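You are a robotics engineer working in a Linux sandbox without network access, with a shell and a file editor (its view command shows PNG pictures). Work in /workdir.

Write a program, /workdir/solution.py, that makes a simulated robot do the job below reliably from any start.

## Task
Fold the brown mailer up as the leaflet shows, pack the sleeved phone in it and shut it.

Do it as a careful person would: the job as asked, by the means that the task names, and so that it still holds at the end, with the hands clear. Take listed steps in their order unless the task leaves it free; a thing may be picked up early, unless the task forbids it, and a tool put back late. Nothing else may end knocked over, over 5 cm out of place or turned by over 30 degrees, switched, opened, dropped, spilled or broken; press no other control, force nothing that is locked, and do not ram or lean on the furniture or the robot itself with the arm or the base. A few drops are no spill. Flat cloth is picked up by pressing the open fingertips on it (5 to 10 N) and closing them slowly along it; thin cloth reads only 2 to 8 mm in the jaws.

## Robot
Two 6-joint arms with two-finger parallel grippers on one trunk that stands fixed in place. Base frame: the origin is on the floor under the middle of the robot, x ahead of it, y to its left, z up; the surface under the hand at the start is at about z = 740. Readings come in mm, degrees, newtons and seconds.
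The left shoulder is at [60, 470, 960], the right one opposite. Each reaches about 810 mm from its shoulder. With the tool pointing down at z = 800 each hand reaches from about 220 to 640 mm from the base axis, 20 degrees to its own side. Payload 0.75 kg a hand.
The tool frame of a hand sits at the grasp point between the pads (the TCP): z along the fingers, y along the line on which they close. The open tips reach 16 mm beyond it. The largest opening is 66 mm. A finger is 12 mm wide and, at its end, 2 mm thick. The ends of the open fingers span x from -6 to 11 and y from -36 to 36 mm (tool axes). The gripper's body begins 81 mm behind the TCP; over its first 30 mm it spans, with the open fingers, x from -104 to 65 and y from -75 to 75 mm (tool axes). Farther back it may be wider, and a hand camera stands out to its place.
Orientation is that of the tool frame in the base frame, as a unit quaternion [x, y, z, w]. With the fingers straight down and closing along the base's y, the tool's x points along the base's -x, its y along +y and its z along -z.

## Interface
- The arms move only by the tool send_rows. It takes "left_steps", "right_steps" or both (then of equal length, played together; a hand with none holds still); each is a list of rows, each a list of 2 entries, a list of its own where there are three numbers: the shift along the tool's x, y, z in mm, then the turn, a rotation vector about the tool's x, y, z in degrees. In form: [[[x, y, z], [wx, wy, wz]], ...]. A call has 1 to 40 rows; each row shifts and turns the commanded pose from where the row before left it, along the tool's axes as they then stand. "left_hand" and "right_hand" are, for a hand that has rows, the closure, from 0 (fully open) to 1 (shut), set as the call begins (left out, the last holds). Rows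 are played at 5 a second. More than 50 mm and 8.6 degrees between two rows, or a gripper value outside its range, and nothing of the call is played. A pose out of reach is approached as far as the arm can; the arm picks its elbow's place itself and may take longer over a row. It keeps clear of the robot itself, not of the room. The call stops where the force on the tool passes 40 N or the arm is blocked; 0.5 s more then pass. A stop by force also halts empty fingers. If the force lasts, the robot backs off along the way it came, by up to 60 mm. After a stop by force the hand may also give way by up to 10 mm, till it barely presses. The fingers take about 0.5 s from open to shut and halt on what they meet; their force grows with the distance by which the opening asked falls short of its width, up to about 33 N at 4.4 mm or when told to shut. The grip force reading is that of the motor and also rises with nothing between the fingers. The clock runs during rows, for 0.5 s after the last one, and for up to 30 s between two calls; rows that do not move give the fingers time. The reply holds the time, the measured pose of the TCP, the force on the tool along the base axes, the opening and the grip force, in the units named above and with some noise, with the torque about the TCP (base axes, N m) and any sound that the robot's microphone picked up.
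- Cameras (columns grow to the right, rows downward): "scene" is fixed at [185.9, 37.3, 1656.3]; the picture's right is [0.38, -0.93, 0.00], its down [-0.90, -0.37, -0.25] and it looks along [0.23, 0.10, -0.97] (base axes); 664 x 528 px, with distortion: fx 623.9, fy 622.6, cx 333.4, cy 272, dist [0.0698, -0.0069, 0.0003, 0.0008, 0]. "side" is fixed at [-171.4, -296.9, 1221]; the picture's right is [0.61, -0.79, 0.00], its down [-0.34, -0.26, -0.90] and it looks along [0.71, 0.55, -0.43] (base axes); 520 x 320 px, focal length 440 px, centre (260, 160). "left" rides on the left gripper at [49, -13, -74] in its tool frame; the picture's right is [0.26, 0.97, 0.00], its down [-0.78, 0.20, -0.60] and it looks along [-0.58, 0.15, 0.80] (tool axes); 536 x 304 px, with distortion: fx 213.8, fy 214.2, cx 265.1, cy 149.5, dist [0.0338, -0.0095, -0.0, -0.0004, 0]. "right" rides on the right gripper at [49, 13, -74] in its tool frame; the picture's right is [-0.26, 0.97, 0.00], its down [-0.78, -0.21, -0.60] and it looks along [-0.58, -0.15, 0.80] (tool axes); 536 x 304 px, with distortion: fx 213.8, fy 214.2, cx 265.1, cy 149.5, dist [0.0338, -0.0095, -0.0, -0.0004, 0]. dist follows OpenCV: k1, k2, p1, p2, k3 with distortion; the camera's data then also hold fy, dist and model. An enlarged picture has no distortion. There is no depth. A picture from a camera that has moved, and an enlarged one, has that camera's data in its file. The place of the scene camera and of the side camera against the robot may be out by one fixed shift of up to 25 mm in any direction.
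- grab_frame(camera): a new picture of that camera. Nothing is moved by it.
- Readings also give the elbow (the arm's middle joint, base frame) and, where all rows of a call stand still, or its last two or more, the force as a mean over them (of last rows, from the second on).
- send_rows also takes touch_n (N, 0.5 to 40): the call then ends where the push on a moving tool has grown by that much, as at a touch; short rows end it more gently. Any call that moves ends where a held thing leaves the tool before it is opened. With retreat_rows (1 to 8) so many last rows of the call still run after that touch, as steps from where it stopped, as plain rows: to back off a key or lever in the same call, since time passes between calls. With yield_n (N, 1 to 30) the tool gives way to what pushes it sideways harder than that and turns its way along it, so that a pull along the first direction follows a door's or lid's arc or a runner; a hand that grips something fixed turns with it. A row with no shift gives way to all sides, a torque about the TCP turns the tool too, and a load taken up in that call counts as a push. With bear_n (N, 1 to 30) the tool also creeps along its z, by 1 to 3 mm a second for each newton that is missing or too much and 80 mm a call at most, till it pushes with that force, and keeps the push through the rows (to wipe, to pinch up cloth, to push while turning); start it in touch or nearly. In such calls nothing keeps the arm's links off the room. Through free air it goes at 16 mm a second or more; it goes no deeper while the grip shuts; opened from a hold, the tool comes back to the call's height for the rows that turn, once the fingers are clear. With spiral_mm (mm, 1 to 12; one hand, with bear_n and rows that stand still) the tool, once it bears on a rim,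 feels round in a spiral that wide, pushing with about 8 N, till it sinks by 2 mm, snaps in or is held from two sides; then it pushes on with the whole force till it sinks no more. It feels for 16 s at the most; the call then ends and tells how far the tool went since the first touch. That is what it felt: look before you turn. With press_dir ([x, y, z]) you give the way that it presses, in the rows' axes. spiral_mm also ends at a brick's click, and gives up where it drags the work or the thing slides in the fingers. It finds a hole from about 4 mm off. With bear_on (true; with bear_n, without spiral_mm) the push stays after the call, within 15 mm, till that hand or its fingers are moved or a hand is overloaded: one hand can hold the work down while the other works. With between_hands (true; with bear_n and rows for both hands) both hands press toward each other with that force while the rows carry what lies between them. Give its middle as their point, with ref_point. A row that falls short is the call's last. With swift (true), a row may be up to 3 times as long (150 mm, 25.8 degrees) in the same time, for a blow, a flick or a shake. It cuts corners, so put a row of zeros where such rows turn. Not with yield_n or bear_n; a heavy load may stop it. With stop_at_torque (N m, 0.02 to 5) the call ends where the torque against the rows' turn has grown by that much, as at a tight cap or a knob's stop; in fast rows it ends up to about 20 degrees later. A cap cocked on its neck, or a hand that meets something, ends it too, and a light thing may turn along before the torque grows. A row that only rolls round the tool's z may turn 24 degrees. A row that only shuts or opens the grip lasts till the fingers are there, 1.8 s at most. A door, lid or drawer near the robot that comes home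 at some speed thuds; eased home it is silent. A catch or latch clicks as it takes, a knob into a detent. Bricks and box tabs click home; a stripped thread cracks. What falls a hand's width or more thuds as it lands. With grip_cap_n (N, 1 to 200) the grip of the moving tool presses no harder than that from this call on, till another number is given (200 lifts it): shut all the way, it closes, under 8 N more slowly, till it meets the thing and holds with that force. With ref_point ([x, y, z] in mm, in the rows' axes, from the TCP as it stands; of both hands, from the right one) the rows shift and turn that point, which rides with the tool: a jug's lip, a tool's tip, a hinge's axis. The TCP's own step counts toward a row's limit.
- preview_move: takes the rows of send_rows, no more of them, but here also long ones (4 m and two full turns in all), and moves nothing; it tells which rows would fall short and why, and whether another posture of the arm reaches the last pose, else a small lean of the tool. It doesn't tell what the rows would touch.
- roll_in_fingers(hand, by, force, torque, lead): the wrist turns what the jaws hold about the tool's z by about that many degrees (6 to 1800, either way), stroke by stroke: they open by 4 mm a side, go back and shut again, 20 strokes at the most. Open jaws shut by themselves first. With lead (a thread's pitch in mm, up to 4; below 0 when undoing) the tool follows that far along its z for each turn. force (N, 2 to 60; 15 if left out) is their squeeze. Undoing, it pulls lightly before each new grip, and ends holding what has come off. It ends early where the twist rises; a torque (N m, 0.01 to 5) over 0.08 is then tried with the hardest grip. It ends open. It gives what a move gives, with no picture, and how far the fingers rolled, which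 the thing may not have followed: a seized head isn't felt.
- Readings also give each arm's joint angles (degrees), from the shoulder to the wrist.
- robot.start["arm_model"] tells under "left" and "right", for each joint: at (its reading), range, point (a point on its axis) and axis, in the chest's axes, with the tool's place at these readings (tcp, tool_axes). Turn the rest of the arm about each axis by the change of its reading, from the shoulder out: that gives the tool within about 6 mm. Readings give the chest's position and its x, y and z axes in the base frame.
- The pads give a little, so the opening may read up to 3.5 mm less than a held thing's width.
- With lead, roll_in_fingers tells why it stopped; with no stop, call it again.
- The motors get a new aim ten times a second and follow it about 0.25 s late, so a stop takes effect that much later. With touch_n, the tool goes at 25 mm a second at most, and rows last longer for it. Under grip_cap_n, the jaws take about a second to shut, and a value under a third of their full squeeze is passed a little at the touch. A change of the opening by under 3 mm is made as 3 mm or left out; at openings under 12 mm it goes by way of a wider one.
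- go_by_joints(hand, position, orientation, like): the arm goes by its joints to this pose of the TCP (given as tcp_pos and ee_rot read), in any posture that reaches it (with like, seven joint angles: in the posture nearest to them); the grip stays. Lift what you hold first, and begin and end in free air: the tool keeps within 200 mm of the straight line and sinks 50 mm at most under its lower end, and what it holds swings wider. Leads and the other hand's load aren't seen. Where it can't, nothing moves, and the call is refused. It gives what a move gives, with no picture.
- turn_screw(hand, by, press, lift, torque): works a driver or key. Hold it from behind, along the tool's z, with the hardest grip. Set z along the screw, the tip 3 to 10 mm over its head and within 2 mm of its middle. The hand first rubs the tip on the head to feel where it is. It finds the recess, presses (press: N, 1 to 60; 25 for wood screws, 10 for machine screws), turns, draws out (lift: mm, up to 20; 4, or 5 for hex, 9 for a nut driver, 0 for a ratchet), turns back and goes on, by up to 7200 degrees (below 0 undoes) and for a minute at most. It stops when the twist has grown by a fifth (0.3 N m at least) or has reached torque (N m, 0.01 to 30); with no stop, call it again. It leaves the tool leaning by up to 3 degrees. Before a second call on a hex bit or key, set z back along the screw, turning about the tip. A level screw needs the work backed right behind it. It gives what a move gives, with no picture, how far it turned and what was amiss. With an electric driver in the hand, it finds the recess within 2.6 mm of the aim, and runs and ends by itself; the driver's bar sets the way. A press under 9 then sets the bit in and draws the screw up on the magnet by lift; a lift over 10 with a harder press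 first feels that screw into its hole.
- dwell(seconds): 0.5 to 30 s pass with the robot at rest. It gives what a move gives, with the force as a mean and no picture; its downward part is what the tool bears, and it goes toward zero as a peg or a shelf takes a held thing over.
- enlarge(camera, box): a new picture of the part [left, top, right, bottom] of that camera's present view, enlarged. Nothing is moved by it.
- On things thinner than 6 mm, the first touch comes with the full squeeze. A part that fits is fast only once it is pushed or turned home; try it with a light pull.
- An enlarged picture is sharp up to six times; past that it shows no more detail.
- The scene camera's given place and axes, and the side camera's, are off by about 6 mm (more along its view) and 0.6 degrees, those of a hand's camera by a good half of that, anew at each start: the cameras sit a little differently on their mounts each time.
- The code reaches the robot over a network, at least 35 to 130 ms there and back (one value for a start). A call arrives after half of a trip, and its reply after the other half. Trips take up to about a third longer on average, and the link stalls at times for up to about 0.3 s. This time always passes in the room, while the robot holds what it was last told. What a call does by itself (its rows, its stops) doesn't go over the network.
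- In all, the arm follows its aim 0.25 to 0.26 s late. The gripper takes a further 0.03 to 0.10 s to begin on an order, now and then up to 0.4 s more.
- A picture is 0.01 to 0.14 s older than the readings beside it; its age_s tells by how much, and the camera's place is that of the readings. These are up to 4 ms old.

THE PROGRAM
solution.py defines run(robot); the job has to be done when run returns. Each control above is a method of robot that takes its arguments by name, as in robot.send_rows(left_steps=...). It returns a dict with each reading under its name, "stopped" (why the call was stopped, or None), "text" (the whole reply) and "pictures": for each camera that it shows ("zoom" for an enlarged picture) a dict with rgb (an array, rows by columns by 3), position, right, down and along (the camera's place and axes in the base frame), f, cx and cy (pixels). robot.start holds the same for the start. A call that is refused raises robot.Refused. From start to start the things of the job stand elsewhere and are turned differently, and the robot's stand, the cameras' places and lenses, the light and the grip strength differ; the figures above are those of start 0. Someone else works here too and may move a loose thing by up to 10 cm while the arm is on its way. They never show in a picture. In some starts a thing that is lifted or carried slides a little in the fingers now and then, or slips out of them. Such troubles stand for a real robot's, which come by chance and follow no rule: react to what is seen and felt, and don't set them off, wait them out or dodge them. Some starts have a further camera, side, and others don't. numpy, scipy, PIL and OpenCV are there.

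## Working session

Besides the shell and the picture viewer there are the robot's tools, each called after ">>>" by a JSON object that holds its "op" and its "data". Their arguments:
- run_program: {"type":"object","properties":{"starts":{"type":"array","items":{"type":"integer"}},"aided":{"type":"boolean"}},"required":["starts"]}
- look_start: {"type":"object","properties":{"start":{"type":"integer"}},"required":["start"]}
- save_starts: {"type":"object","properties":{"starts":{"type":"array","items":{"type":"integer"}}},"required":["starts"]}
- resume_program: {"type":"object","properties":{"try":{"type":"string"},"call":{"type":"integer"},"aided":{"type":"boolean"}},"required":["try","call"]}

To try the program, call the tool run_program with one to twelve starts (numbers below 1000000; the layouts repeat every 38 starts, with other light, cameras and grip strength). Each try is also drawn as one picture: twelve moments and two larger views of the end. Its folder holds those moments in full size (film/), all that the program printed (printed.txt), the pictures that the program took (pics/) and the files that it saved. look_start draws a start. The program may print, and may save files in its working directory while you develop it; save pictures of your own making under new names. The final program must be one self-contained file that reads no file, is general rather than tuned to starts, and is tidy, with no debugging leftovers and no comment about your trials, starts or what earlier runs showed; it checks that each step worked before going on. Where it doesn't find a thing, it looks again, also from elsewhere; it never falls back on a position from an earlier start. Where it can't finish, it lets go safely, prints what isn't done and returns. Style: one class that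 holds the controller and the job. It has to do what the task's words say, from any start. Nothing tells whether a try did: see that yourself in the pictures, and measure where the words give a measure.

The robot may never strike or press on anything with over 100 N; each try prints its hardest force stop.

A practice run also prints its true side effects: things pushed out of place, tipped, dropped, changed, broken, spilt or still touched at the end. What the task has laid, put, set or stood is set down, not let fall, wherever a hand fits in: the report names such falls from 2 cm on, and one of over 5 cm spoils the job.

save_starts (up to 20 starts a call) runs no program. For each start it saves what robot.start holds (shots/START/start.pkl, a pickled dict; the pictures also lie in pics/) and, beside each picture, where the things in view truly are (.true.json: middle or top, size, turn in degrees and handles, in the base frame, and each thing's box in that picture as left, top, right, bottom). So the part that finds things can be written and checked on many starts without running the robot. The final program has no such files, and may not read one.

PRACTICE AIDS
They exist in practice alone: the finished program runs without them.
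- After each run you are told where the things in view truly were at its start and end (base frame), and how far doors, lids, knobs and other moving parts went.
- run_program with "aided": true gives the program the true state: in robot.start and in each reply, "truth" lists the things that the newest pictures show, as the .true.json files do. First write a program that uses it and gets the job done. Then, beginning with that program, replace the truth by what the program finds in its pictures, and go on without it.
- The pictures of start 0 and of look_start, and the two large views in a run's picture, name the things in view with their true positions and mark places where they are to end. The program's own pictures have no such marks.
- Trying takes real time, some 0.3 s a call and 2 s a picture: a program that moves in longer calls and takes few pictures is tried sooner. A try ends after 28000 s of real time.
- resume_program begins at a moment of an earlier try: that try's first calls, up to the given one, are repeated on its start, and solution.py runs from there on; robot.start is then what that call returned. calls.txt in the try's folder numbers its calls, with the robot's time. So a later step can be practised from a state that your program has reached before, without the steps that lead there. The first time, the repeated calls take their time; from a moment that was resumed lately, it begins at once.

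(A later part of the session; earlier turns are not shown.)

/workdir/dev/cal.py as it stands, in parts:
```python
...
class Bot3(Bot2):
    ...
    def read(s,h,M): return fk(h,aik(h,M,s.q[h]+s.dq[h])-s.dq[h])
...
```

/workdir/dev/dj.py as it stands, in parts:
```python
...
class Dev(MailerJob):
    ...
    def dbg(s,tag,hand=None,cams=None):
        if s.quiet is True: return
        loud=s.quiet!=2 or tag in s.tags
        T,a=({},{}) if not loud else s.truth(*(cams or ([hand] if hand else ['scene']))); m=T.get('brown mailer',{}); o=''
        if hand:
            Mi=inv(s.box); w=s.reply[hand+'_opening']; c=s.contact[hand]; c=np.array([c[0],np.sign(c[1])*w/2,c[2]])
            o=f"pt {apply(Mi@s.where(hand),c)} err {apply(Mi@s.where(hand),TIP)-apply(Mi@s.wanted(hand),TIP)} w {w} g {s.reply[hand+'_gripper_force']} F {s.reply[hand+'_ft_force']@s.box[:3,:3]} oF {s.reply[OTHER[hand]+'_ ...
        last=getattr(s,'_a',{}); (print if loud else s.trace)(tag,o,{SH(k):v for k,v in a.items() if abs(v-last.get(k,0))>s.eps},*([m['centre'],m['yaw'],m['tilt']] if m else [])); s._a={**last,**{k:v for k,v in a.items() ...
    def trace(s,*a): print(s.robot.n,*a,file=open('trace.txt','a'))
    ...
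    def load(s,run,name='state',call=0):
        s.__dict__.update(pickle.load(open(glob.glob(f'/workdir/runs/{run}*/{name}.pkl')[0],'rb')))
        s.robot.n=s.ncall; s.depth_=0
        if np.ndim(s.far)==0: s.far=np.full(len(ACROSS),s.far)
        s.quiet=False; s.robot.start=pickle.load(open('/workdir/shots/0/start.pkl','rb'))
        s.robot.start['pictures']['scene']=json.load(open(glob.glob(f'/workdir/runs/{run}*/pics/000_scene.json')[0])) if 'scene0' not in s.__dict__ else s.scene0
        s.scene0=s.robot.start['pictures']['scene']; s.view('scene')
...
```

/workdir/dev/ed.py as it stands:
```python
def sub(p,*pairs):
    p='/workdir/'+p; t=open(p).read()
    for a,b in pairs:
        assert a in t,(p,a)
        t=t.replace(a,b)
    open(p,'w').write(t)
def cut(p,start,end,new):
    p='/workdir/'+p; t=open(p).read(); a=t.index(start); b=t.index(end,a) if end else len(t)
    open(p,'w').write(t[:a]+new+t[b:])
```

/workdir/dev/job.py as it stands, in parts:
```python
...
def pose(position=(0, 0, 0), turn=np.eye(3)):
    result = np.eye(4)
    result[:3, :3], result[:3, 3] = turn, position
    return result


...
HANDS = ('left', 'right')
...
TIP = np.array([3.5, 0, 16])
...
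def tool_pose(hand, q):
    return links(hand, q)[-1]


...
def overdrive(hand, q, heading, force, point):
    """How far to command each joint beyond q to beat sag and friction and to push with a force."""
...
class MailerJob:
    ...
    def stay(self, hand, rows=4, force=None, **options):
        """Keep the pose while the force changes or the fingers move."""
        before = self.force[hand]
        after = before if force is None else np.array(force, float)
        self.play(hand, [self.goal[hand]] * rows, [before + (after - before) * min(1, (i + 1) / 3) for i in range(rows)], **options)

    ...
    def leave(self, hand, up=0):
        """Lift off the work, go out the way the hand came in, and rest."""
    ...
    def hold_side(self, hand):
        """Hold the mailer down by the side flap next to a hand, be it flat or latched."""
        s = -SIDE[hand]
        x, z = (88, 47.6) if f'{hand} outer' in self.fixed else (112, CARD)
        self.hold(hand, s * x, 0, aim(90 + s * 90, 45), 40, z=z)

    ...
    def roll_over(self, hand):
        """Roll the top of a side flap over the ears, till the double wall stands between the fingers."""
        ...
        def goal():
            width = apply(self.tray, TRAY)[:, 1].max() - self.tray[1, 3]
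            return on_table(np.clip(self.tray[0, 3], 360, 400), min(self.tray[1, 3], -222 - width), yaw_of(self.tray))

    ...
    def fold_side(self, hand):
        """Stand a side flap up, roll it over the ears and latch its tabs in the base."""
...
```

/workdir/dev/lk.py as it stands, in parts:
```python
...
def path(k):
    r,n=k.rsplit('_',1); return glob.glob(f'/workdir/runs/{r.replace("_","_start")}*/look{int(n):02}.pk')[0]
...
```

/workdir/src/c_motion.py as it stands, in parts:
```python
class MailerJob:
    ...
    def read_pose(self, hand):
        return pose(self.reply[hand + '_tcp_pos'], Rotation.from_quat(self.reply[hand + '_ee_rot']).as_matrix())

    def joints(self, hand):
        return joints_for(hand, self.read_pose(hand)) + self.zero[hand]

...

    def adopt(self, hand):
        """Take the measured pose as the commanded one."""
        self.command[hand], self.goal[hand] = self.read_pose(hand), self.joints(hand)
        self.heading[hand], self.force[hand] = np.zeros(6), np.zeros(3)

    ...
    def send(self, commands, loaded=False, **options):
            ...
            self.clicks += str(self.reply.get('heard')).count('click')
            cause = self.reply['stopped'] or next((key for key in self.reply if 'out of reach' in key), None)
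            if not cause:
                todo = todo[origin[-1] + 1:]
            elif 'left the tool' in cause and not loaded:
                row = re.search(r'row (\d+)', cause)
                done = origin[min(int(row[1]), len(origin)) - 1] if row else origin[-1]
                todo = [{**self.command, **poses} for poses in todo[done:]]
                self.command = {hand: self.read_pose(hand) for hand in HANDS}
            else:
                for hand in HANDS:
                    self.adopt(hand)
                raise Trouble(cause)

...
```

```bash
cd /workdir/runs; for d in 097_start6[89] 097_start7[235] 094_start58; do echo $d; awk '/STEP latch the/{f=1} /STEP (lift|pack|bend)/{f=0} f{print}' $d/out.txt | cut -c1-260 | grep -v "^STEP move\|^HEARD$"; done; awk '/STEP latch the left side wall 0/{f=1} f{print; n++} n>19{exit}' 097_start73/trace.txt | cut -c1-170; grep DUMP 097_start73/trace.txt | tr '\n' ' '; cat ../dev/lat.py
```

```text
097_start68
STEP latch the right side wall 0
HEARD click, click
seated pt [84.7 -9.2 61.4] err [-1.3 -3.  -1.1] w 0.0 g 16.5 F [ 1.   0.5 -4.7] oF [-1.3 -1.2 18.4] {'Rtop': 92.1, 'Lbe': 83.5, 'Lfe': 86.4, 'Rinner': 87.0, 'Router': 89.3, 'Rfe': 89.4, 'Rbe': 89.4, 'front': 88.0} [354.0, 48.0, 741.0] -90.0 0
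LOOK15 0.96 [351.  48.] -90.2 e[1.1 0.7] -0.2 Router 90 Rtop 95/92 Rinner 63 Rfe 84/89
STEP latch the left side wall 0
STOP stopped in row 3 (left hand): the held thing left the tool; the comman
HEARD click, click
seated pt [-85.1  -2.8  75.6] err [3.5 2.5 7.8] w 0.0 g 16.6 F [-1.4  0.3 -3.6] oF [-0.6  0.   9.9] {'Rtop': 94.4, 'Rinner': 84.7, 'Ltop': 79.6, 'Linner': 99.3, 'Louter': 89.5, 'Lfe': 89.5, 'Lbe': 89.5, 'front': 89.4} [354.0, -4.0, 741.0] -89.0 0
LOOK19 0.98 [351.  -3.] -88.8 e[0.4 1. ] 0.0 Louter 90/90 Ltop 80/80 Linner 59/99 Lbe 83/90 Rinner 90/85
DUMP fold_sides 763
phone [254. -90.] 48.0 0.13
phone [ 398. -306.] 90.0 0.29
phone [ 398. -294.] 90.0 0.41
097_start69
STEP latch the right side wall 0
STOP stopped in row 3 (right hand): the held thing left the tool; the comma
HEARD click, click
seated pt [82.2 -7.8 70.7] err [-4.4  0.1  7.9] w 0.0 g 25.2 F [ 0.2 -1.1 -4. ] oF [-2.8 -2.3 13. ] {'Lfe': 85.7, 'Lbe': 84.5, 'Rtop': 84.8, 'Rfe': 89.4, 'Rinner': 94.2, 'Router': 89.4, 'Rbe': 89.4, 'front': 89.2} [352.0, 40.0, 741.0] -89.0 0
LOOK15 0.97 [352.  38.] -89.7 e[0.  0.3] -0.1 Router 89/89 Rtop 87/85 Rinner 65
STEP latch the left side wall 0
HEARD click, click
seated pt [-86.5  -5.   66.8] err [ 0.4 -1.5 -0.8] w 0.0 g 26.4 F [-0.5  1.1 -3.2] oF [ 1.4 -0.6 16.9] {'Rtop': 95.1, 'Ltop': 91.2, 'Rinner': 85.5, 'Linner': 87.9, 'Louter': 89.3, 'Lfe': 89.4, 'Lbe': 89.4} [351.0, -2.0, 741.0] -89.0 0
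LOOK19 0.98 [350.  -4.] -89.1 e[-0.1 -0.2] -0.0 Louter 90/89 Ltop 74/91 Linner 83/88 Lbe 83/89 Rtop 90/95
DUMP fold_sides 732
phone [ 398. -306.] 78.0 0.73
097_start72
STEP latch the right side wall 0
HEARD click, click
seated pt [85.6 -5.9 64.1] err [-0.9 -0.8 -0.1] w 0.0 g 24.9 F [-1.3  0.4 -2.9] oF [-2.4 -1.4 20.6] {'Rtop': 93.7, 'Lfe': 89.6, 'Lbe': 83.3, 'Rinner': 85.4, 'Router': 89.4, 'Rfe': 89.4, 'Rbe': 89.4, 'front': 88.0} [355.0, 43.0, 742.0] -90.0 0
LOOK15 0.98 [347.  40.] -90.2 e[ 1.4 -0. ] -0.0 back 89 Router 91 Rtop 104/94 Rinner 48
STEP latch the left side wall 0
HEARD click, click
seated pt [-86.   -6.6  63. ] err [-0.4 -0.8 -2.1] w 0.0 g 25.8 F [-0.8 -0.3 -4.8] oF [-1.1 -0.8 16.5] {'Rtop': 95.1, 'Ltop': 94.0, 'Linner': 85.1, 'Louter': 89.4, 'Lbe': 89.4, 'front': 89.4} [358.0, -1.0, 742.0] -89.0 0
LOOK19 0.98 [350.  -6.] -88.7 e[ 0.9 -0.8] -0.3 Louter 91/89 Ltop 98/94 Linner 69/85 Lbe 82/89 Rtop 90/95
DUMP fold_sides 747
phone [ 392. -318.] 72.0 0.66
097_start73
STEP latch the right side wall 0
HEARD click, click
seated pt [86.3 -8.6 62.1] err [-0.3 -2.9  0.3] w 0.0 g 24.2 F [-0.4 -0.6 -4.4] oF [-2.6 -1.2 19.6] {'Rtop': 91.7, 'Lfe': 90.2, 'Lbe': 84.6, 'Rinner': 87.4, 'Router': 89.3, 'Rfe': 89.4, 'Rbe': 89.4, 'front': 88.0} [346.0, 35.0, 742.0] -91.0 0
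LOOK15 0.98 [349.  40.] -90.7 e[ 1.  -0.3] 0.4 Router 90/89 Rtop 95/92 Rinner 66
STEP latch the left side wall 0
STOP stopped in row 3 (left hand): the held thing left the tool; the comman
HEARD click, click
seated pt [-81.5  -2.6  74.8] err [4.2 1.2 6.5] w 0.0 g 24.5 F [-0.6  0.5 -4.2] oF [-0.4  0.3  7.6] {'Rtop': 94.0, 'Rinner': 85.0, 'Ltop': 79.9, 'Linner': 99.1, 'Louter': 89.4, 'Lbe': 89.5, 'back': 89.4} [348.0, -13.0, 741.0] -90.0 0
LOOK19 0.98 [351.  -8.] -89.6 e[ 0.3 -0.1] 0.3 Louter 89/89 Ltop 121/80 Linner 62/99
DUMP fold_sides 760
phone [ 398. -294.] 84.0 0.42
097_start75
STEP latch the right side wall 0
HEARD click, click
seated pt [ 86.8 -11.2  59.7] err [ 0.5 -2.4 -1.2] w 0.0 g 17.9 F [ 1.5 -1.2 -3.6] oF [-1.8 -1.8 20.3] {'Rtop': 92.2, 'Lfe': 89.9, 'Lbe': 82.5, 'Rfe': 89.4, 'Rinner': 86.9, 'Router': 89.3, 'Rbe': 89.4, 'front': 88.0} [353.0, 39.0, 742.0] -91.0 0
LOOK15 0.98 [348.  40.] -90.4 e[ 0.3 -0.2] 0.4 Router 90/89 Rtop 146/92 Rinner 15
STEP latch the left side wall 0
HEARD click, click
seated pt [-86.9  -4.6  65. ] err [-0.1 -0.3 -0.9] w 0.0 g 18.1 F [-1.3 -0.4 -3.2] oF [-1.5 -1.  13.9] {'Rtop': 95.0, 'Ltop': 81.1, 'Rinner': 84.2, 'Linner': 97.8, 'Louter': 89.4, 'Lbe': 89.5, 'front': 89.4} [352.0, -6.0, 742.0] -89.0 0
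LOOK19 0.97 [347.  -6.] -88.1 e[ 0.4 -0.5] 0.1 Louter 90/89 Ltop 125/81 Linner 61/98 Lbe 84/90 Rinner 90/84
DUMP fold_sides 780
phone [ 362. -306.] 108.0 0.73
094_start58
STEP latch the right side wall 0
rocked pt [91.8 -8.1 14.2] err [ 2.5 -0.1 -1.8] w 9.2 g 14.3 F [-3.6  3.5 -1.6] oF [-3.6 -4.4 21.9] {'Rinner': 109.1, 'Router': 89.9, 'Rfe': 89.5, 'Rtop': 71.1, 'Lbe': 84.4, 'Lfe': 86.7, 'Rbe': 89.5, 'front': 87.2} [358.0, 41.0, 741.0] -91.0 0
HEARD click, click
seated pt [85.4 -8.2 60.2] err [-0.7 -1.5 -1.5] w 0.0 g 18.8 F [ 1.3  0.  -4.1] oF [-2.2 -2.6 21.5] {'Rtop': 94.1, 'Rinner': 85.0} [358.0, 41.0, 742.0] -91.0 0
LOOK16 0.99 [353.  40.] -90.9 e[0.5 0. ] -0.0 back 89 Router 91/89 Rtop 103/94 Rinner 34
STEP latch the left side wall 0
STOP stopped in row 3 (left hand): the held thing left the tool; the comman
rocked pt [-86.9  -4.6  22.8] err [2.4 3.4 6.8] w 9.4 g 15.2 F [ 6.4  6.1 -3.5] oF [-1.4  0.6 13.6] {'Ltop': 70.5, 'Linner': 109.6, 'Louter': 89.9, 'Lfe': 89.5, 'Lbe': 89.5, 'front': 89.3} [360.0, -3.0, 741.0] -90.0 0
HEARD click, click
seated pt [-83.5  -1.7  77.1] err [4.5 2.6 9.1] w 0.0 g 18.8 F [-0.4 -0.7 -4. ] oF [-0.6 -0.4 11.8] {'Ltop': 80.3, 'Linner': 98.7, 'back': 89.4} [359.0, -3.0, 741.0] -90.0 0
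LOOK20 0.98 [353.  -3.] -89.8 e[ 0.  -0.3] -0.1 Louter 91/89 Ltop 89/80 Linner 69/99 Rinner 90/84
DUMP fold_sides 787
phone [ 404. -336.] 138.0 0.48
708 STEP latch the left side wall 0
719 bend pt [-88.3  -7.9  57.4] err [-0.9  0.2 -1. ] w 48.1 g 0.0 F [-5.3 -2.1  4.1] oF [-1.4  1.2 14.6] {}
720 bend pt [-75.5  -8.5  47.1] err [-2.5 -0.4 -2. ] w 48.1 g 0.1 F [-6.1 -2.7  6.3] oF [-2.1  0.  15.2] {}
721 bend pt [-66.3  -6.4  41.8] err [-1.5  1.3  1.6] w 48.5 g 1.0 F [-5.2 -3.2 11.4] oF [-0.7  0.7 15.7] {}
722 roll 205 pt [-66.9  -6.4  38.4] err [-1.1  1.6 -0.2] w 32.9 g 1.8 F [-5.7 -2.9  4.7] oF [-0.4  0.5 16.6] {}
724 roll 218 pt [-66.5  -7.3  32.1] err [-0.1  0.6 -0.4] w 30.3 g 1.8 F [-3.7 -0.1 -0.1] oF [-1.5 -1.3  8.9] {}
725 roll 232 pt [-64.1  -6.7  29.4] err [1.3 1.3 6.2] w 30.3 g 1.2 F [-7.4 -4.   2.7] oF [-0.5 -0.6  8.5] {}
726 roll 245 pt [-63.8  -5.9  23.3] err [5.1 2.1 8.6] w 26.6 g 0.6 F [-4.4 -3.   3.1] oF [-0.4 -0.6  7.1] {}
727 leant pt [-79.3  -6.5  25.4] err [10.2  1.5 11.4] w 19.2 g 8.5 F [-1.5 -2.8  1.3] oF [-0.8  0.1  8. ] {}
728 pinched pt [-79.3  -6.4  25.7] err [10.2  1.6 11.7] w 18.9 g 14.4 F [-3.4 -3.   1.5] oF [-0.2  0.3  7.2] {}
729 rocked pt [-80.7  -7.5  26.9] err [ 8.6  0.5 10.9] w 16.6 g 14.2 F [10.8  3.3 -3.3] oF [-1.9  0.2  7.2] {}
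730 leant pt [-80.6  -5.1  27. ] err [ 8.9  2.9 13. ] w 17.4 g 10.4 F [-3.6 -3.7  3.7] oF [-2.7  0.9  7. ] {}
731 pinched pt [-80.7  -5.1  27.2] err [ 8.8  2.9 13.2] w 17.4 g 17.8 F [-3.8 -2.7  3.2] oF [-1.5 -0.3  7. ] {}
732 rocked pt [-83.3  -5.2  27.2] err [ 6.   2.8 11.2] w 9.2 g 18.8 F [ 7.1  4.9 -1.8] oF [-1.3 -1.1  8.3] {}
733 back pt [-83.6  -5.2  26.4] err [ 6.3  2.8 11.4] w 8.9 g 15.6 F [-4.5 -3.5  5. ] oF [-1.3  0.   8.3] {}
734 pulled pt [-84.   -5.2  22.3] err [5.9 2.8 7.3] w 8.9 g 12.8 F [ 2.   1.3 15.5] oF [-0.5 -0.4  7.6] {}
735 pulled pt [-84.2  -6.5  18.8] err [5.7 1.5 3.8] w 8.9 g 9.4 F [ 3.9  1.8 12.1] oF [-1.7 -0.2  7.5] {}
736 opened pt [-83.1  -5.4  14. ] err [ 1.   1.1 -4.8] w 25.9 g 0.0 F [-1.7 -0.7 -2.5] oF [-0.8 -1.1  6.9] {}
744 pressed pt [-85.7  -3.8  50.1] err [-0.   0.  -0.2] w 0.0 g 23.8 F [ 2.4  2.5 17. ] oF [-2.7 -0.2  7. ] {}
759 DUMP latch_the_left_side_wall 759
73 DUMP slide_the_tray_aside 73 126 DUMP lay_the_blank_ready 126 201 DUMP lift_the_front_wall 201 227 DUMP lift_the_tuck_flap 227 263 DUMP raise_the_front_wall 263 299 DUMP lift_the_back_wall 299 359 DUMP raise_the_back_wall 359 406 DUMP fold_the_right_back_ear 406 436 DUMP fold_the_right_front_ear 436 468 DUMP fold_the_left_back_ear 468 498 DUMP fold_the_left_front_ear 498 539 DUMP lift_the_right_side_flap 539 579 DUMP raise_the_right_side_wall 579 626 DUMP latch_the_right_side_wall 626 667 DUMP lift_the_left_side_flap 667 708 DUMP raise_the_left_side_wall 708 759 DUMP latch_the_left_side_wall 759 808 DUMP pack_the_phone 808 842 DUMP bend_the_left_wing 842 875 DUMP bend_the_right_wing 875 909 DUMP bend_the_tuck_flap 909 1142 DUMP lower_the_lid 1142 1183 DUMP shut_the_lid 1183 1202 DUMP slide_the_mailer_aside 1202 1226 DUMP slide_the_tray_back 1226 from dj import *
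class L(Dev):
    def dbg(s,tag,hand=None,cams=None):
        if tag in s.mute: return
        T,a=s.truth(hand,OTHER[hand]); h=s.h; w=s.reply[hand+'_opening']; M=inv(s.box)@s.where(hand); k=-SIDE[h]
        tips=sorted((apply(M,fingertip(f,w))*[k,1,1]).round(1).tolist() for f in(-1,1)); g=lambda n:f"{a[n]:.0f}" if n in a else '?'
        print(f"{tag:9} in {tips[0][0]},{tips[0][2]} out {tips[1][0]},{tips[1][2]} lean {-k*math.degrees(math.asin(M[0,2])):.1f} g {s.reply[hand+'_gripper_force']} F {s.reply[hand+'_ft_force']@s.box[:3,:3]*[k,1,1]} |",*[g(h+n) for n in(' outer',' top',' inner')],'ears',g(h+' front ear'),g(h+' back ear'),'walls',g('front'),g('back'))
    def go(s,hand,mute=(),seat=True):
        s.h=hand; s.mute=mute; k=-SIDE[hand]; s.clicks=0
        s.hold_side(OTHER[hand])
        s.roll_over(hand)
        if seat is None: return
        s.pinch_wall(hand)
        if seat: s.seat_tabs(hand)
```

```bash
cd /workdir/runs; grep -rhoE "stopped in row [0-9]+ \([a-z]+ hand\): the held thing[^\"']{20,400}" --include=*.txt . | sed 's/row [0-9]*/row N/' | sort | uniq -c | sort -rn | head; grep -rhoE "stopped in row [0-9]+ \([a-z]+ hand\): [^\"']{60,400}" --include=*.txt . | sed 's/row [0-9]*/row N/; s/left hand/H/; s/right hand/H/; s/[0-9.]\+ N/X N/' | sort | uniq -c | sort -rn | head
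```

```text
     45 stopped in row N (right hand): the held thing left the tool; the comma
     11 stopped in row N (left hand): the held thing left the tool; the comman
      1 stopped in row N (right hand): the held thing left the tool; the commanded pose is now the measured one
     19 stopped in row N (H): the force on the tool passed its limit at X N (the readings are from after the stop); the commanded pose is now the measured one
      7 stopped in row N (H): the force on the tool changed by as much as was asked; the commanded pose now lies on the row
      1 stopped in row N (H): the held thing left the tool; the commanded pose is now the measured one
      1 stopped in row N (H): the force on the tool passed its limit at X N (the readings are from after the stop); the commanded pose is now the measured one [[1.4, -3.1, -0.4], [0.9, -4.7, 4.6]]
      1 stopped in row N (H): the force on the tool passed its limit at X N (the readings are from after the stop); the commanded pose is now the measured one [[1.2, -1.7, -0.2], [1.6, -1.4, 2.4]]
      1 stopped in row N (H): the force on the tool passed its limit at X N (the readings are from after the stop); the commanded pose is now the measured one [[0.9, -3.1, 0.3], [1.5, -0.2, 1.5]]
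      1 stopped in row N (H): the force on the tool passed its limit at X N (the readings are from after the stop); the commanded pose is now the measured one [[-1.0, -0.8, 2.4], [-0.6, -0.4, -0.1]]
      1 stopped in row N (H): the arm was blocked; the commanded pose is now the measured one
      1 stopped in row N (H): the arm was blocked (hand on the other arm); the commanded pose is now the measured one
```

```bash
cat > /workdir/solution.py <<'E'
import sys; sys.path.insert(0,'/workdir/dev')
from dj import *
class P(Dev):
    pass
def run(robot):
    j=P(robot); j.load('097_start73','raise_the_left_side_wall'); j.quiet=2; j.tags=()
    spy=j.robot; real=robot.send_rows
    def show(tag,r): print(tag,*[f"{h[0]} pos {np.array(r[h+'_tcp_pos'])} F {np.array(r[h+'_ft_force'])} w {r[h+'_opening']} g {r[h+'_gripper_force']}" for h in HANDS])
    state={'cmd':None,'n':0}
    class R:
        Refused=robot.Refused
        def __getattr__(s,n): return getattr(robot,n)
        def send_rows(s,**k):
            before=j.reply; r=real(**k)
            if r['stopped']:
                print(r['text'][:700]); show('before',before); print('cmd end',*[j.command[h][:3,3] for h in HANDS],'rows',np.round([x[0] for x in k['left_steps']],1).tolist()); show('after',r)
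                for i in range(2): show('dwell',robot.dwell(seconds=.5))
                state['n']=3
            elif state['n']:
                state['n']-=1; show('next',r); print('   cmd',*[j.command[h][:3,3] for h in HANDS],'wanted',*[(tool_pose(h,j.goal[h]-j.zero[h]))[:3,3] for h in HANDS])
            return r
    spy.r=R()
    j.hold_side('right'); j.roll_over('left')
E
```

```text
(no output)
```

>>> {"op": "resume_program", "data": {"try": "097_start73", "call": 708, "aided": true}}

```text
start 73: the program ran to its end; ended at 1478 s after 22 calls; force stops 0; side effects: rb tray was pushed out of place; return box left side is still touched; return box left inner is still touched; return box right roll is still touched; picture: runs/101_start73/film.png
truly, at the start (base frame, mm): brown mailer middle [371.0, 166.0, 741.0], turned -74.0 degrees; sleeved phone middle [424.0, -122.0, 756.0], turned 87.0 degrees; brown mailer inside top [375.0, 167.0, 743.0], turned -74.0 degrees; brown mailer left back ear middle [411.0, 296.0, 741.0], turned to 0.0 degrees (shut 90.0, open 0.0); brown mailer left outer wall middle [338.0, 278.0, 741.0], turned to 0.0 degrees (shut 90.0, open 0.0); brown mailer left wall top middle [331.0, 302.0, 741.0], turned to 0.0 degrees (shut 90.0, open 0.0); brown mailer back wall middle [445.0, 188.0, 741.0], turned to -0.0 degrees (shut 90.0, open 0.0); brown mailer left inner wall middle [324.0, 327.0, 741.0], turned to 0.0 degrees (shut 90.0, open 0.0); brown mailer left lid wing middle [491.0, 303.0, 741.0], turned to 0.0 degrees (shut 90.0, open 0.0); brown mailer left front ear middle [267.0, 254.0, 741.0], turned to -0.0 degrees (shut 90.0, open 0.0); brown mailer right front ear middle [330.0, 37.0,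 741.0], turned to -0.0 degrees (shut 90.0, open 0.0); brown mailer right inner wall middle [418.0, 6.0, 741.0], turned to 0.0 degrees (shut 90.0, open 0.0); brown mailer lid middle [516.0, 209.0, 741.0], turned to -0.0 degrees (shut 90.0, open 0.0); blue parts tray middle [424.0, -122.0, 745.0], turned 87.0 degrees; brown mailer right wall top middle [411.0, 30.0, 741.0], turned to 0.0 degrees (shut 90.0, open 0.0); brown mailer front wall middle [298.0, 145.0, 741.0], turned to 0.0 degrees (shut 90.0, open 0.0)
truly, at the end (base frame, mm): brown mailer middle [348.0, -10.0, 741.0], turned -90.0 degrees; sleeved phone middle [392.0, -298.0, 756.0], turned 86.0 degrees; brown mailer inside top [352.0, -10.0, 743.0], turned -90.0 degrees; brown mailer right wall top middle [349.0, -100.0, 786.0], turned to 93.8 degrees (shut 90.0, open 0.0); brown mailer left wall top middle [348.0, 80.0, 786.0], turned to 98.5 degrees (shut 90.0, open 0.0); brown mailer left inner wall middle [348.0, 65.0, 767.0], turned to 49.1 degrees (shut 90.0, open 0.0); brown mailer left outer wall middle [348.0, 83.0, 764.0], turned to 90.0 degrees (shut 90.0, open 0.0); brown mailer left front ear middle [317.0, 80.0, 763.0], turned to 89.5 degrees (shut 90.0, open 0.0); brown mailer right inner wall middle [349.0, -96.0, 764.0], turned to 85.3 degrees (shut 90.0, open 0.0); brown mailer right outer wall middle [349.0, -104.0, 764.0], turned to 89.4 degrees (shut 90.0, open 0.0); brown mailer left back ear middle [378.0, 80.0, 762.0], turned to 89.5 degrees (shut 90.0, open 0.0); brown mailer right front ear middle [318.0, -100.0, 763.0], turned to 89.4 degrees (shut 90.0, open 0.0); brown mailer right back ear middle [379.0, -100.0, 762.0], turned to 89.5 degrees (shut 90.0, open 0.0); brown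 mailer right lid wing middle [400.0, -108.0, 841.0], turned to 0.1 degrees (shut 90.0, open 0.0); brown mailer front wall middle [294.0, -10.0, 764.0], turned to 89.7 degrees (shut 90.0, open 0.0); brown mailer left lid wing middle [399.0, 88.0, 841.0], turned to 0.1 degrees (shut 90.0, open 0.0)
truly, parts that move: brown mailer left back ear turns from 90 (shut) to 0 (open) degrees: 0 at the start, -26.2 to 148.3 on the way, 89.5 at the end; brown mailer left outer wall turns from 90 (shut) to 0 (open) degrees: 0 at the start, -0.2 to 90.6 on the way, 90 at the end; brown mailer left wall top turns from 90 (shut) to 0 (open) degrees: 0 at the start, -0.4 to 99.1 on the way, 98.5 at the end; brown mailer back wall turns from 90 (shut) to 0 (open) degrees: -0 at the start, -0.1 to 147.2 on the way, 88.6 at the end; brown mailer left inner wall turns from 90 (shut) to 0 (open) degrees: 0 at the start, 0 to 52.4 on the way, 49.1 at the end; brown mailer left lid wing turns from 90 (shut) to 0 (open) degrees: 0 at the start, 0 to 0.2 on the way, 0.1 at the end; brown mailer left front ear turns from 90 (shut) to 0 (open) degrees: -0 at the start, -30.1 to 154.6 on the way, 89.5 at the end; brown mailer right front ear turns from 90 (shut) to 0 (open) degrees: -0 at the start, -30.1 to 153.2 on the way, 89.4 at the end
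time_s: 1471.2
left_tcp_pos: [332.3, 83.0, 780.7]
left_ee_rot: [0.988, 0.025, 0.053, 0.142]
left_ft_force: [-1.3, 0.4, -0.3]
left_moment: [-0.17, -0.07, 0.04]
left_opening: 31.4
left_gripper_force: 0.3
left_joint angles: [53.0, 31.1, 0.0, 104.7, 9.5, 27.7, -131.9]
left_elbow: [184.1, 306.0, 1186.1]
right_tcp_pos: [346.0, -95.4, 799.3]
right_ee_rot: [0.668, -0.642, -0.27, -0.261]
right_ft_force: [-1.4, -1.1, 2.4]
right_moment: [-0.03, 0.01, -0.12]
right_opening: 39.6
right_gripper_force: 0.4
right_joint angles: [39.0, 30.3, 0.0, 114.8, 83.0, 34.0, -125.5]
right_elbow: [218.2, -341.9, 1188.8]
left joints allow a turn about the tool's z of: [40.0, -300.0]
chest position: [-0.1, -0.0, 960.2]
che
before l pos [336.3  84.6 789. ] F [-2.1  5.7  7.5] w 34.0 g 5.2 r pos [346.2 -95.7 799.4] F [-3.4 -1.9 19.5] w 39.6 g 0.7
cmd end [333.4  80.2 783.5] [ 342.6 -101.8  786.1] rows [[-0.5, -0.2, 2.2], [-0.5, -0.0, 2.2], [-0.0, -0.0, 0.0]]
after l pos [332.3  83.  780.7] F [-1.3  0.4 -0.3] w 31.4 g 0.3 r pos [346.  -95.4 799.3] F [-1.4 -1.1  2.4] w 39.6 g 0.4
dwell l pos [332.3  82.9 780.9] F [-1.4  0.5 -0.3] w 31.4 g 0.3 r pos [346.  -95.4 799.3] F [-0.5 -0.5  1. ] w 39.6 g 0.0
dwell l pos [332.3  82.8 781. ] F [-1.6  0.2 -0.3] w 31.4 g 0.2 r pos [346.  -95.4 799.3] F [-0.3 -0.6 -0.1] w 39.6 g 0.2
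STOP stopped in row 3 (left hand): the held thing left the tool; the comman
next l pos [331.7  81.9 781.6] F [-1.3  1.5 -0.2] w 31.4 g 0.6 r pos [346.3 -95.  799.3] F [ 1.7  2.2 10.4] w 40.0 g 0.7
   cmd [333.4  80.2 783.5] [ 342.6 -101.8  786.1] wanted [333.9  82.1 783.9] [345.9 -96.8 800. ]
next l pos [334.   78.9 781.7] F [-2.7  5.4  3.5] w 30.0 g 0.7 r pos [346.3 -95.  799.3] F [ 2.7  2.5 12.1] w 40.0 g 1.3
   cmd [332.8  77.6 776. ] [ 342.6 -101.8  786.1] wanted [333.1  79.7 776.1] [345.9 -96.8 800. ]
next l pos [334.2  75.2 777.2] F [-3.8  6.8  2.9] w 25.5 g 1.4 r pos [346.1 -96.2 797.7] F [-0.3  3.7  8.4] w 39.6 g 0.2
   cmd [332.2  75.6 771.3] [ 342.6 -101.8  786.1] wanted [331.8  78.8 769.8] [345.9 -96.8 800. ]
```

```bash
cd /workdir/dev; python3 - <<'E'
from ed import *
sub('src/c_motion.py',('''    def adopt(self, hand):
        """Take the measured pose as the commanded one."""
        self.command[hand], self.goal[hand] = self.read_pose(hand), self.joints(hand)
''','''    def holding(self, hand):
        """The command that a stop leaves behind: the one that holds the sagging arm where it is."""
        q = self.joints(hand)
        return tool_pose(hand, q - self.zero[hand] + overdrive(hand, q, 0, np.zeros(3), TIP))

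    def adopt(self, hand):
        """Go on from the measured pose."""
        self.command[hand], self.goal[hand] = self.holding(hand), self.joints(hand)
'''),("self.command = {hand: self.read_pose(hand) for hand in HANDS}","self.command = {hand: self.holding(hand) for hand in HANDS}"))
E
cat > /workdir/solution.py <<'E'
import sys; sys.path.insert(0,'/workdir/dev')
from dj import *
def run(robot):
    j=Dev(robot); j.load('097_start73','raise_the_left_side_wall'); j.quiet=2; j.tags=('roll 218','roll 232','roll 245','leant','rocked','back','pulled','opened','pressed','seated')
    j.fold_side('left')
E
```

```text
(no output)
```

>>> {"op": "resume_program", "data": {"try": "097_start73", "call": 708, "aided": true}}

```text
start 73: the program ran to its end; ended at 1522 s after 57 calls; force stops 0; side effects: rb tray was pushed out of place; picture: runs/102_start73/film.png
truly, at the start (base frame, mm): brown mailer middle [371.0, 166.0, 741.0], turned -74.0 degrees; sleeved phone middle [424.0, -122.0, 756.0], turned 87.0 degrees; brown mailer inside top [375.0, 167.0, 743.0], turned -74.0 degrees; brown mailer left back ear middle [411.0, 296.0, 741.0], turned to 0.0 degrees (shut 90.0, open 0.0); brown mailer left outer wall middle [338.0, 278.0, 741.0], turned to 0.0 degrees (shut 90.0, open 0.0); brown mailer left wall top middle [331.0, 302.0, 741.0], turned to 0.0 degrees (shut 90.0, open 0.0); brown mailer back wall middle [445.0, 188.0, 741.0], turned to -0.0 degrees (shut 90.0, open 0.0); brown mailer left inner wall middle [324.0, 327.0, 741.0], turned to 0.0 degrees (shut 90.0, open 0.0); brown mailer left lid wing middle [491.0, 303.0, 741.0], turned to 0.0 degrees (shut 90.0, open 0.0); brown mailer left front ear middle [267.0, 254.0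, 741.0], turned to -0.0 degrees (shut 90.0, open 0.0); brown mailer right front ear middle [330.0, 37.0, 741.0], turned to -0.0 degrees (shut 90.0, open 0.0); brown mailer right inner wall middle [418.0, 6.0, 741.0], turned to 0.0 degrees (shut 90.0, open 0.0); brown mailer lid middle [516.0, 209.0, 741.0], turned to -0.0 degrees (shut 90.0, open 0.0); blue parts tray middle [424.0, -122.0, 745.0], turned 87.0 degrees; brown mailer right wall top middle [411.0, 30.0, 741.0], turned to 0.0 degrees (shut 90.0, open 0.0); brown mailer front wall middle [298.0, 145.0, 741.0], turned to 0.0 degrees (shut 90.0, open 0.0)
truly, at the end (base frame, mm): brown mailer middle [347.0, -9.0, 742.0], turned -89.0 degrees; sleeved phone middle [392.0, -298.0, 756.0], turned 86.0 degrees; brown mailer inside top [351.0, -8.0, 743.0], turned -89.0 degrees; blue parts tray middle [392.0, -297.0, 745.0], turned 86.0 degrees; brown mailer right lid wing middle [401.0, -106.0, 841.0], turned to 0.1 degrees (shut 90.0, open 0.0); brown mailer left lid wing middle [398.0, 90.0, 841.0], turned to 0.1 degrees (shut 90.0, open 0.0); brown mailer right wall top middle [348.0, -99.0, 786.0], turned to 95.0 degrees (shut 90.0, open 0.0); brown mailer left wall top middle [346.0, 82.0, 786.0], turned to 93.4 degrees (shut 90.0, open 0.0); brown mailer right outer wall middle [348.0, -102.0, 764.0], turned to 89.4 degrees (shut 90.0, open 0.0); brown mailer left front ear middle [315.0, 81.0, 763.0], turned to 89.5 degrees (shut 90.0, open 0.0); brown mailer right inner wall middle [348.0, -95.0, 764.0], turned to 84.1 degrees (shut 90.0, open 0.0); brown mailer left outer wall middle [346.0, 85.0, 764.0], turned to 89.4 degrees (shut 90.0, open 0.0); brown mailer left inner wall middle [346.0,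 78.0, 764.0], turned to 85.6 degrees (shut 90.0, open 0.0); brown mailer right back ear middle [379.0, -98.0, 763.0], turned to 89.5 degrees (shut 90.0, open 0.0); brown mailer left back ear middle [376.0, 82.0, 762.0], turned to 89.5 degrees (shut 90.0, open 0.0); brown mailer tuck flap middle [393.0, -8.0, 909.0], turned to 16.5 degrees (shut 90.0, open 0.0)
truly, parts that move: brown mailer left back ear turns from 90 (shut) to 0 (open) degrees: 0 at the start, 0 to 103.2 on the way, 89.5 at the end; brown mailer left outer wall turns from 90 (shut) to 0 (open) degrees: 0 at the start, 0 to 90.6 on the way, 89.4 at the end; brown mailer left wall top turns from 90 (shut) to 0 (open) degrees: 0 at the start, 0 to 98.4 on the way, 93.4 at the end; brown mailer back wall turns from 90 (shut) to 0 (open) degrees: -0 at the start, -0 to 91.7 on the way, 90.6 at the end; brown mailer left inner wall turns from 90 (shut) to 0 (open) degrees: 0 at the start, 0 to 104.3 on the way, 85.6 at the end; brown mailer left lid wing turns from 90 (shut) to 0 (open) degrees: 0 at the start, 0 to 0.1 on the way, 0.1 at the end; brown mailer left front ear turns from 90 (shut) to 0 (open) degrees: -0 at the start, -0 to 90.1 on the way, 89.5 at the end; brown mailer right front ear turns from 90 (shut) to 0 (open) degrees: -0 at the start, -0 to 89.5 on the way, 89.5 at the end
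STEP latch the left side wall 0
STOP stopped in row 3 (left hand): the held thing left the tool; the comman
roll 218 pt [-67.3  -8.5  29.5] err [-1.4 -0.5 -3.1] w 31.4 g 0.6 F [-1.6 -0.3  3.8] oF [-0.8  1.8 20.2] {'Rtop': 95.1, 'Ltop': 91.0, 'Louter': 87.2, 'Linner': 46.9, 'Rinner': 85.1, 'Lbe': 89.4, 'front': 89.7} [347.0, -7.0, 741.0] -89.0 0
roll 232 pt [-66.7  -9.8  18.4] err [-1.9 -1.8 -4.8] w 31.4 g 0.3 F [-4.3 -2.4  2.9] oF [-1.  -0.4 16.3] {'Linner': 51.0, 'Ltop': 98.0} [347.0, -7.0, 741.0] -89.0 0
roll 245 pt [-69.4  -9.4  11.1] err [-0.5 -1.4 -3.3] w 26.6 g 0.3 F [-5.2 -3.5  3.7] oF [-2.   0.  15.2] {'Linner': 59.5, 'Louter': 88.6, 'back': 91.7} [347.0, -8.0, 741.0] -89.0 0
leant pt [-82.5  -9.7  15.4] err [ 7.  -1.7  1.4] w 23.7 g 7.2 F [ 1.1 -2.3 -0.6] oF [ 0.6 -1.4 18.7] {'Linner': 63.5, 'Ltop': 95.5} [347.0, -7.0, 743.0] -89.0 1
rocked pt [-87.9 -10.1  12.2] err [ 1.4 -2.1 -3.8] w 9.2 g 18.9 F [10.7  4.5 -5.8] oF [ 0.9 -0.  18. ] {'Linner': 104.3, 'Ltop': 76.1} [347.0, -8.0, 742.0] -89.0 0
HEARD click, click
back pt [-88.4  -9.8  13.5] err [ 1.5 -1.8 -1.5] w 8.5 g 16.7 F [-5.5 -4.1  1.9] oF [ 1.5 -0.2 18.8] {'Linner': 100.3, 'Louter': 90.4, 'Ltop': 80.3} [347.0, -8.0, 743.0] -89.0 1
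pulled pt [-88.8  -9.7  11.5] err [ 1.1 -1.7 -3.5] w 8.9 g 17.3 F [ 2.2  1.  17.3] oF [-0.8  1.1 16.4] {} [347.0, -8.0, 741.0] -89.0 0
pulled pt [-88.8  -9.7  11.4] err [ 1.1 -1.7 -3.6] w 8.9 g 16.6 F [ 2.8  0.3 17.9] oF [-0.9  0.2 16.8] {} [347.0, -8.0, 741.0] -89.0 0
opened pt [-91.7 -11.9   5.1] err [-2.9 -2.2 -6.3] w 25.2 g 0.0 F [-2.  -0.2  2.7] oF [ 1.1 -0.5 19.2] {'Linner': 98.6} [347.0, -8.0, 741.0] -89.0 0
pressed pt [-87.9  -5.2  49.1] err [-1.1 -0.2 -1.1] w 0.0 g 24.1 F [ 3.6  3.1 25.4] oF [-1.8  0.5 16.1] {'Ltop': 93.7, 'Linner': 86.3} [347.0, -8.0, 741.0] -89.0 0
seated pt [-86.4  -6.1  64.8] err [ 0.5 -1.  -3.5] w 0.0 g 24.6 F [-0.3 -0.7 -4.3] oF [ 0.3 -0.2 17.9] {} [347.0, -8.0, 741.0] -89.0 0
LOOK19 0.98 [350.  -3.] -88.9 e[-0.1 -0.3] 0.3 Louter 90/89 Ltop 103/93 Linner 24/86 Rinner 90/84
```

```bash
cd /workdir/runs; for d in 09[247]_start*; do python3 - $d <<'E'
import sys,re,os
d=sys.argv[1]
if not os.path.exists(d+'/trace.txt'): sys.exit()
tr=open(d+'/trace.txt').read().split('\n'); out=open(d+'/out.txt').read().split('\n')
on=False; P=[]
for l in tr:
    if 'STEP latch' in l: on=l.split()[4][0]
    elif 'DUMP' in l: on=False
    elif on and ' pressed ' in l and 'w 0.0' in l:
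        n=[float(x) for x in re.findall(r'-?\d+\.\d*',l)]; P.append(f'{on} x{abs(n[0]):.1f} z{n[2]:.1f} F{n[10]:.0f}')
S=[re.findall(r"'([LR]top)': ([\d.]+)",l) for l in out if l.startswith('seated')]
print(d[4:],P,[[a[0]+b for a,b in s] for s in S])
E
done
```

```text
start51 ['r x88.6 z45.8 F20', 'l x88.9 z48.0 F29'] []
start52 ['r x89.0 z47.6 F23', 'l x91.0 z46.1 F28'] []
start53 ['r x92.6 z47.3 F21', 'l x89.5 z49.1 F22'] []
start54 ['r x88.0 z46.0 F23', 'l x90.8 z50.3 F20'] []
start55 ['r x86.5 z45.4 F24', 'l x85.5 z48.3 F25'] [['R94.0'], ['L86.2']]
start56 ['r x84.5 z41.1 F20', 'l x85.0 z50.4 F16'] [['R93.5'], ['L87.7']]
start57 ['r x87.1 z44.1 F25', 'l x87.0 z48.6 F24'] [['R94.0'], ['L90.0']]
start58 ['r x85.7 z41.9 F20', 'l x88.2 z49.3 F17'] [['R94.1'], ['L80.3']]
start59 ['r x88.9 z47.2 F13', 'l x87.3 z49.6 F22'] [['R85.1'], ['L92.1']]
start60 ['r x86.2 z42.1 F22', 'l x84.5 z45.9 F22'] [['R94.6'], ['L93.9']]
start67 ['r x89.5 z48.0 F15', 'l x92.7 z47.7 F13', 'l x95.9 z47.0 F18', 'l x92.6 z47.9 F15', 'l x86.5 z48.7 F22'] [['R90.6'], ['R94.2', 'L58.6'], [], [], ['L95.1']]
start68 ['r x85.8 z42.5 F19', 'l x88.6 z49.6 F18'] [['R92.1'], ['R94.4', 'L79.6']]
start69 ['r x85.7 z42.3 F13', 'l x88.0 z48.5 F22'] [['R84.8'], ['R95.1', 'L91.2']]
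start70 ['r x86.3 z41.4 F21', 'l x86.7 z47.5 F26'] [['R94.4'], ['L95.1']]
start71 [] []
start72 ['r x86.2 z45.2 F23', 'l x85.6 z46.7 F29'] [['R93.7'], ['R95.1', 'L94.0']]
start73 ['r x86.2 z42.0 F19', 'l x85.7 z50.1 F17'] [['R91.7'], ['R94.0', 'L79.9']]
start74 ['r x86.3 z44.4 F14', 'l x87.2 z47.9 F19'] [['R80.7'], ['R95.0', 'L94.7']]
start75 ['r x86.3 z42.0 F20', 'l x87.2 z47.4 F27'] [['R92.2'], ['R95.0', 'L81.1']]
```

```bash
cd /workdir/runs; grep "DUMP latch_the_left\|DUMP fold_sides" 097_start75/trace.txt 097_start75/out.txt; cat > /workdir/solution.py <<'E'
import sys; sys.path.insert(0,'/workdir/dev')
from dj import *
def run(robot):
    j=Dev(robot); j.load('097_start75','fold_sides'); j.eps=.5
    j.dbg('before','left',['scene'])
    j.hold_side('left'); j.dbg('held','left')
    for f in (18,22,26):
        j.stay('left',5,force=(0,0,-f)); j.dbg(f'f{f}','left')
    j.leave('left',10); j.dbg('after','left',['scene'])
E
```

```text
097_start75/trace.txt:779 DUMP latch_the_left_side_wall 779
097_start75/out.txt:DUMP fold_sides 780
```

>>> {"op": "resume_program", "data": {"try": "097_start75", "call": 780, "aided": true}}

```text
start 75: the program ran to its end; ended at 1545 s after 21 calls; force stops 0; side effects: rb tray was pushed out of place; picture: runs/103_start75/film.png
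truly, at the start (base frame, mm): brown mailer middle [362.0, 266.0, 741.0], turned -83.0 degrees; sleeved phone middle [325.0, -47.0, 756.0], turned -78.0 degrees; brown mailer inside top [366.0, 267.0, 743.0], turned -83.0 degrees; blue parts tray middle [325.0, -47.0, 745.0], turned -78.0 degrees; brown mailer right front ear middle [302.0, 144.0, 741.0], turned to -0.0 degrees (shut 90.0, open 0.0); brown mailer right inner wall middle [384.0, 101.0, 741.0], turned to 0.0 degrees (shut 90.0, open 0.0); brown mailer right wall top middle [380.0, 126.0, 741.0], turned to 0.0 degrees (shut 90.0, open 0.0); brown mailer right outer wall middle [377.0, 151.0, 741.0], turned to 0.0 degrees (shut 90.0, open 0.0); brown mailer left inner wall middle [340.0, 432.0, 741.0], turned to 0.0 degrees (shut 90.0, open 0.0); brown mailer left wall top middle [343.0, 407.0, 741.0], turned to 0.0 degrees (shut 90.0, open 0.0); brown mailer right back ear middle [451.0, 164.0, 741.0], turned to 0.0 degrees (shut 90.0, open 0.0); brown mailer left outer wall middle [347.0, 381.0, 741.0], turned to 0.0 degrees (shut 90.0, open 0.0); brown mailer front wall middle [286.0, 256.0, 741.0], turned to 0.0 degrees (shut 90.0, open 0.0); brown mailer left front ear middle [272.0, 369.0, 741.0], turned to -0.0 degrees (shut 90.0, open 0.0); brown mailer left back ear middle [422.0, 388.0, 741.0], turned to 0.0 degrees (shut 90.0, open 0.0); brown mailer left lid wing middle [501.0, 383.0, 741.0], turned to 0.0 degrees (shut 90.0, open 0.0)
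truly, at the end (base frame, mm): brown mailer middle [354.0, -9.0, 742.0], turned -89.0 degrees; sleeved phone middle [367.0, -305.0, 756.0], turned -78.0 degrees; brown mailer inside top [358.0, -9.0, 743.0], turned -89.0 degrees; blue parts tray middle [367.0, -305.0, 745.0], turned -78.0 degrees; brown mailer right lid wing middle [409.0, -106.0, 841.0], turned to 0.2 degrees (shut 90.0, open 0.0); brown mailer right wall top middle [356.0, -100.0, 786.0], turned to 94.9 degrees (shut 90.0, open 0.0); brown mailer left lid wing middle [404.0, 90.0, 841.0], turned to 0.1 degrees (shut 90.0, open 0.0); brown mailer right front ear middle [325.0, -100.0, 763.0], turned to 89.4 degrees (shut 90.0, open 0.0); brown mailer left wall top middle [351.0, 81.0, 786.0], turned to 95.1 degrees (shut 90.0, open 0.0); brown mailer right outer wall middle [356.0, -103.0, 764.0], turned to 89.4 degrees (shut 90.0, open 0.0); brown mailer left front ear middle [320.0, 80.0, 763.0], turned to 89.5 degrees (shut 90.0, open 0.0); brown mailer right inner wall middle [356.0, -96.0, 764.0], turned to 84.1 degrees (shut 90.0, open 0.0); brown mailer left outer wall middle [351.0, 84.0, 764.0], turned to 89.4 degrees (shut 90.0, open 0.0); brown mailer left inner wall middle [352.0, 77.0, 764.0], turned to 85.4 degrees (shut 90.0, open 0.0); brown mailer right back ear middle [387.0, -99.0, 762.0], turned to 89.5 degrees (shut 90.0, open 0.0); brown mailer left back ear middle [382.0, 81.0, 763.0], turned to 89.5 degrees (shut 90.0, open 0.0)
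truly, parts that move: brown mailer right front ear turns from 90 (shut) to 0 (open) degrees: -0 at the start, -28.4 to 145.9 on the way, 89.4 at the end; brown mailer right inner wall turns from 90 (shut) to 0 (open) degrees: 0 at the start, -0.2 to 109.4 on the way, 84.1 at the end; brown mailer right wall top turns from 90 (shut) to 0 (open) degrees: 0 at the start, -1.1 to 98.3 on the way, 94.9 at the end; brown mailer right outer wall turns from 90 (shut) to 0 (open) degrees: 0 at the start, -0.3 to 90.6 on the way, 89.4 at the end; brown mailer left inner wall turns from 90 (shut) to 0 (open) degrees: 0 at the start, 0 to 109.8 on the way, 85.4 at the end; brown mailer left wall top turns from 90 (shut) to 0 (open) degrees: 0 at the start, -0.5 to 98.3 on the way, 95.1 at the end; brown mailer right back ear turns from 90 (shut) to 0 (open) degrees: 0 at the start, -27.4 to 143.7 on the way, 89.5 at the end; brown mailer left outer wall turns from 90 (shut) to 0 (open) degrees: 0 at the start, -0.2 to 90.6 on the way, 89.4 at the end
before pt [-310.3  -98.4  207.9] err [-0.5 -1.4 -2.1] w 65.5 g 0.1 F [ 0.5 -1.1  0.9] oF [ 0.1 -1.   2.1] {} [352.0, -8.0, 742.0] -88.0 0
held pt [-85.8   1.   47.3] err [ 0.8 -0.  -0.9] w 39.4 g 0.1 F [-2.7 -2.3 18.6] oF [ 1.3 -0.9  1.3] {'Ltop': 89.4, 'Louter': 90.6, 'Linner': 91.2, 'back': 90.6, 'tuck': 15.1} [354.0, -10.0, 741.0] -89.0 0
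f18 pt [-86.    1.   47.2] err [ 0.7 -0.  -1. ] w 39.4 g 0.1 F [ 1.4  0.5 18.8] oF [ 1.1 -0.8  1.2] {'Ltop': 90.9, 'Linner': 89.7} [354.0, -10.0, 741.0] -89.0 0
f22 pt [-85.9   1.3  46.8] err [ 0.8  0.3 -1.4] w 39.4 g 0.1 F [ 2.3  0.8 22.5] oF [ 0.2 -0.7  0.3] {'Ltop': 95.0, 'Louter': 89.5, 'Linner': 85.5} [354.0, -10.0, 742.0] -89.0 0
f26 pt [-85.8   1.4  46.8] err [ 0.8  0.4 -1.4] w 39.4 g 0.2 F [ 3.   1.3 25.5] oF [-0.1 -1.8  0.8] {} [354.0, -10.0, 742.0] -89.0 0
after pt [-311.   -97.4  207.9] err [-1.2 -0.5 -2.1] w 65.5 g 0.0 F [-1.  -2.5  0. ] oF [ 0.1 -1.7  1. ] {} [354.0, -9.0, 742.0] -89.0 0
```

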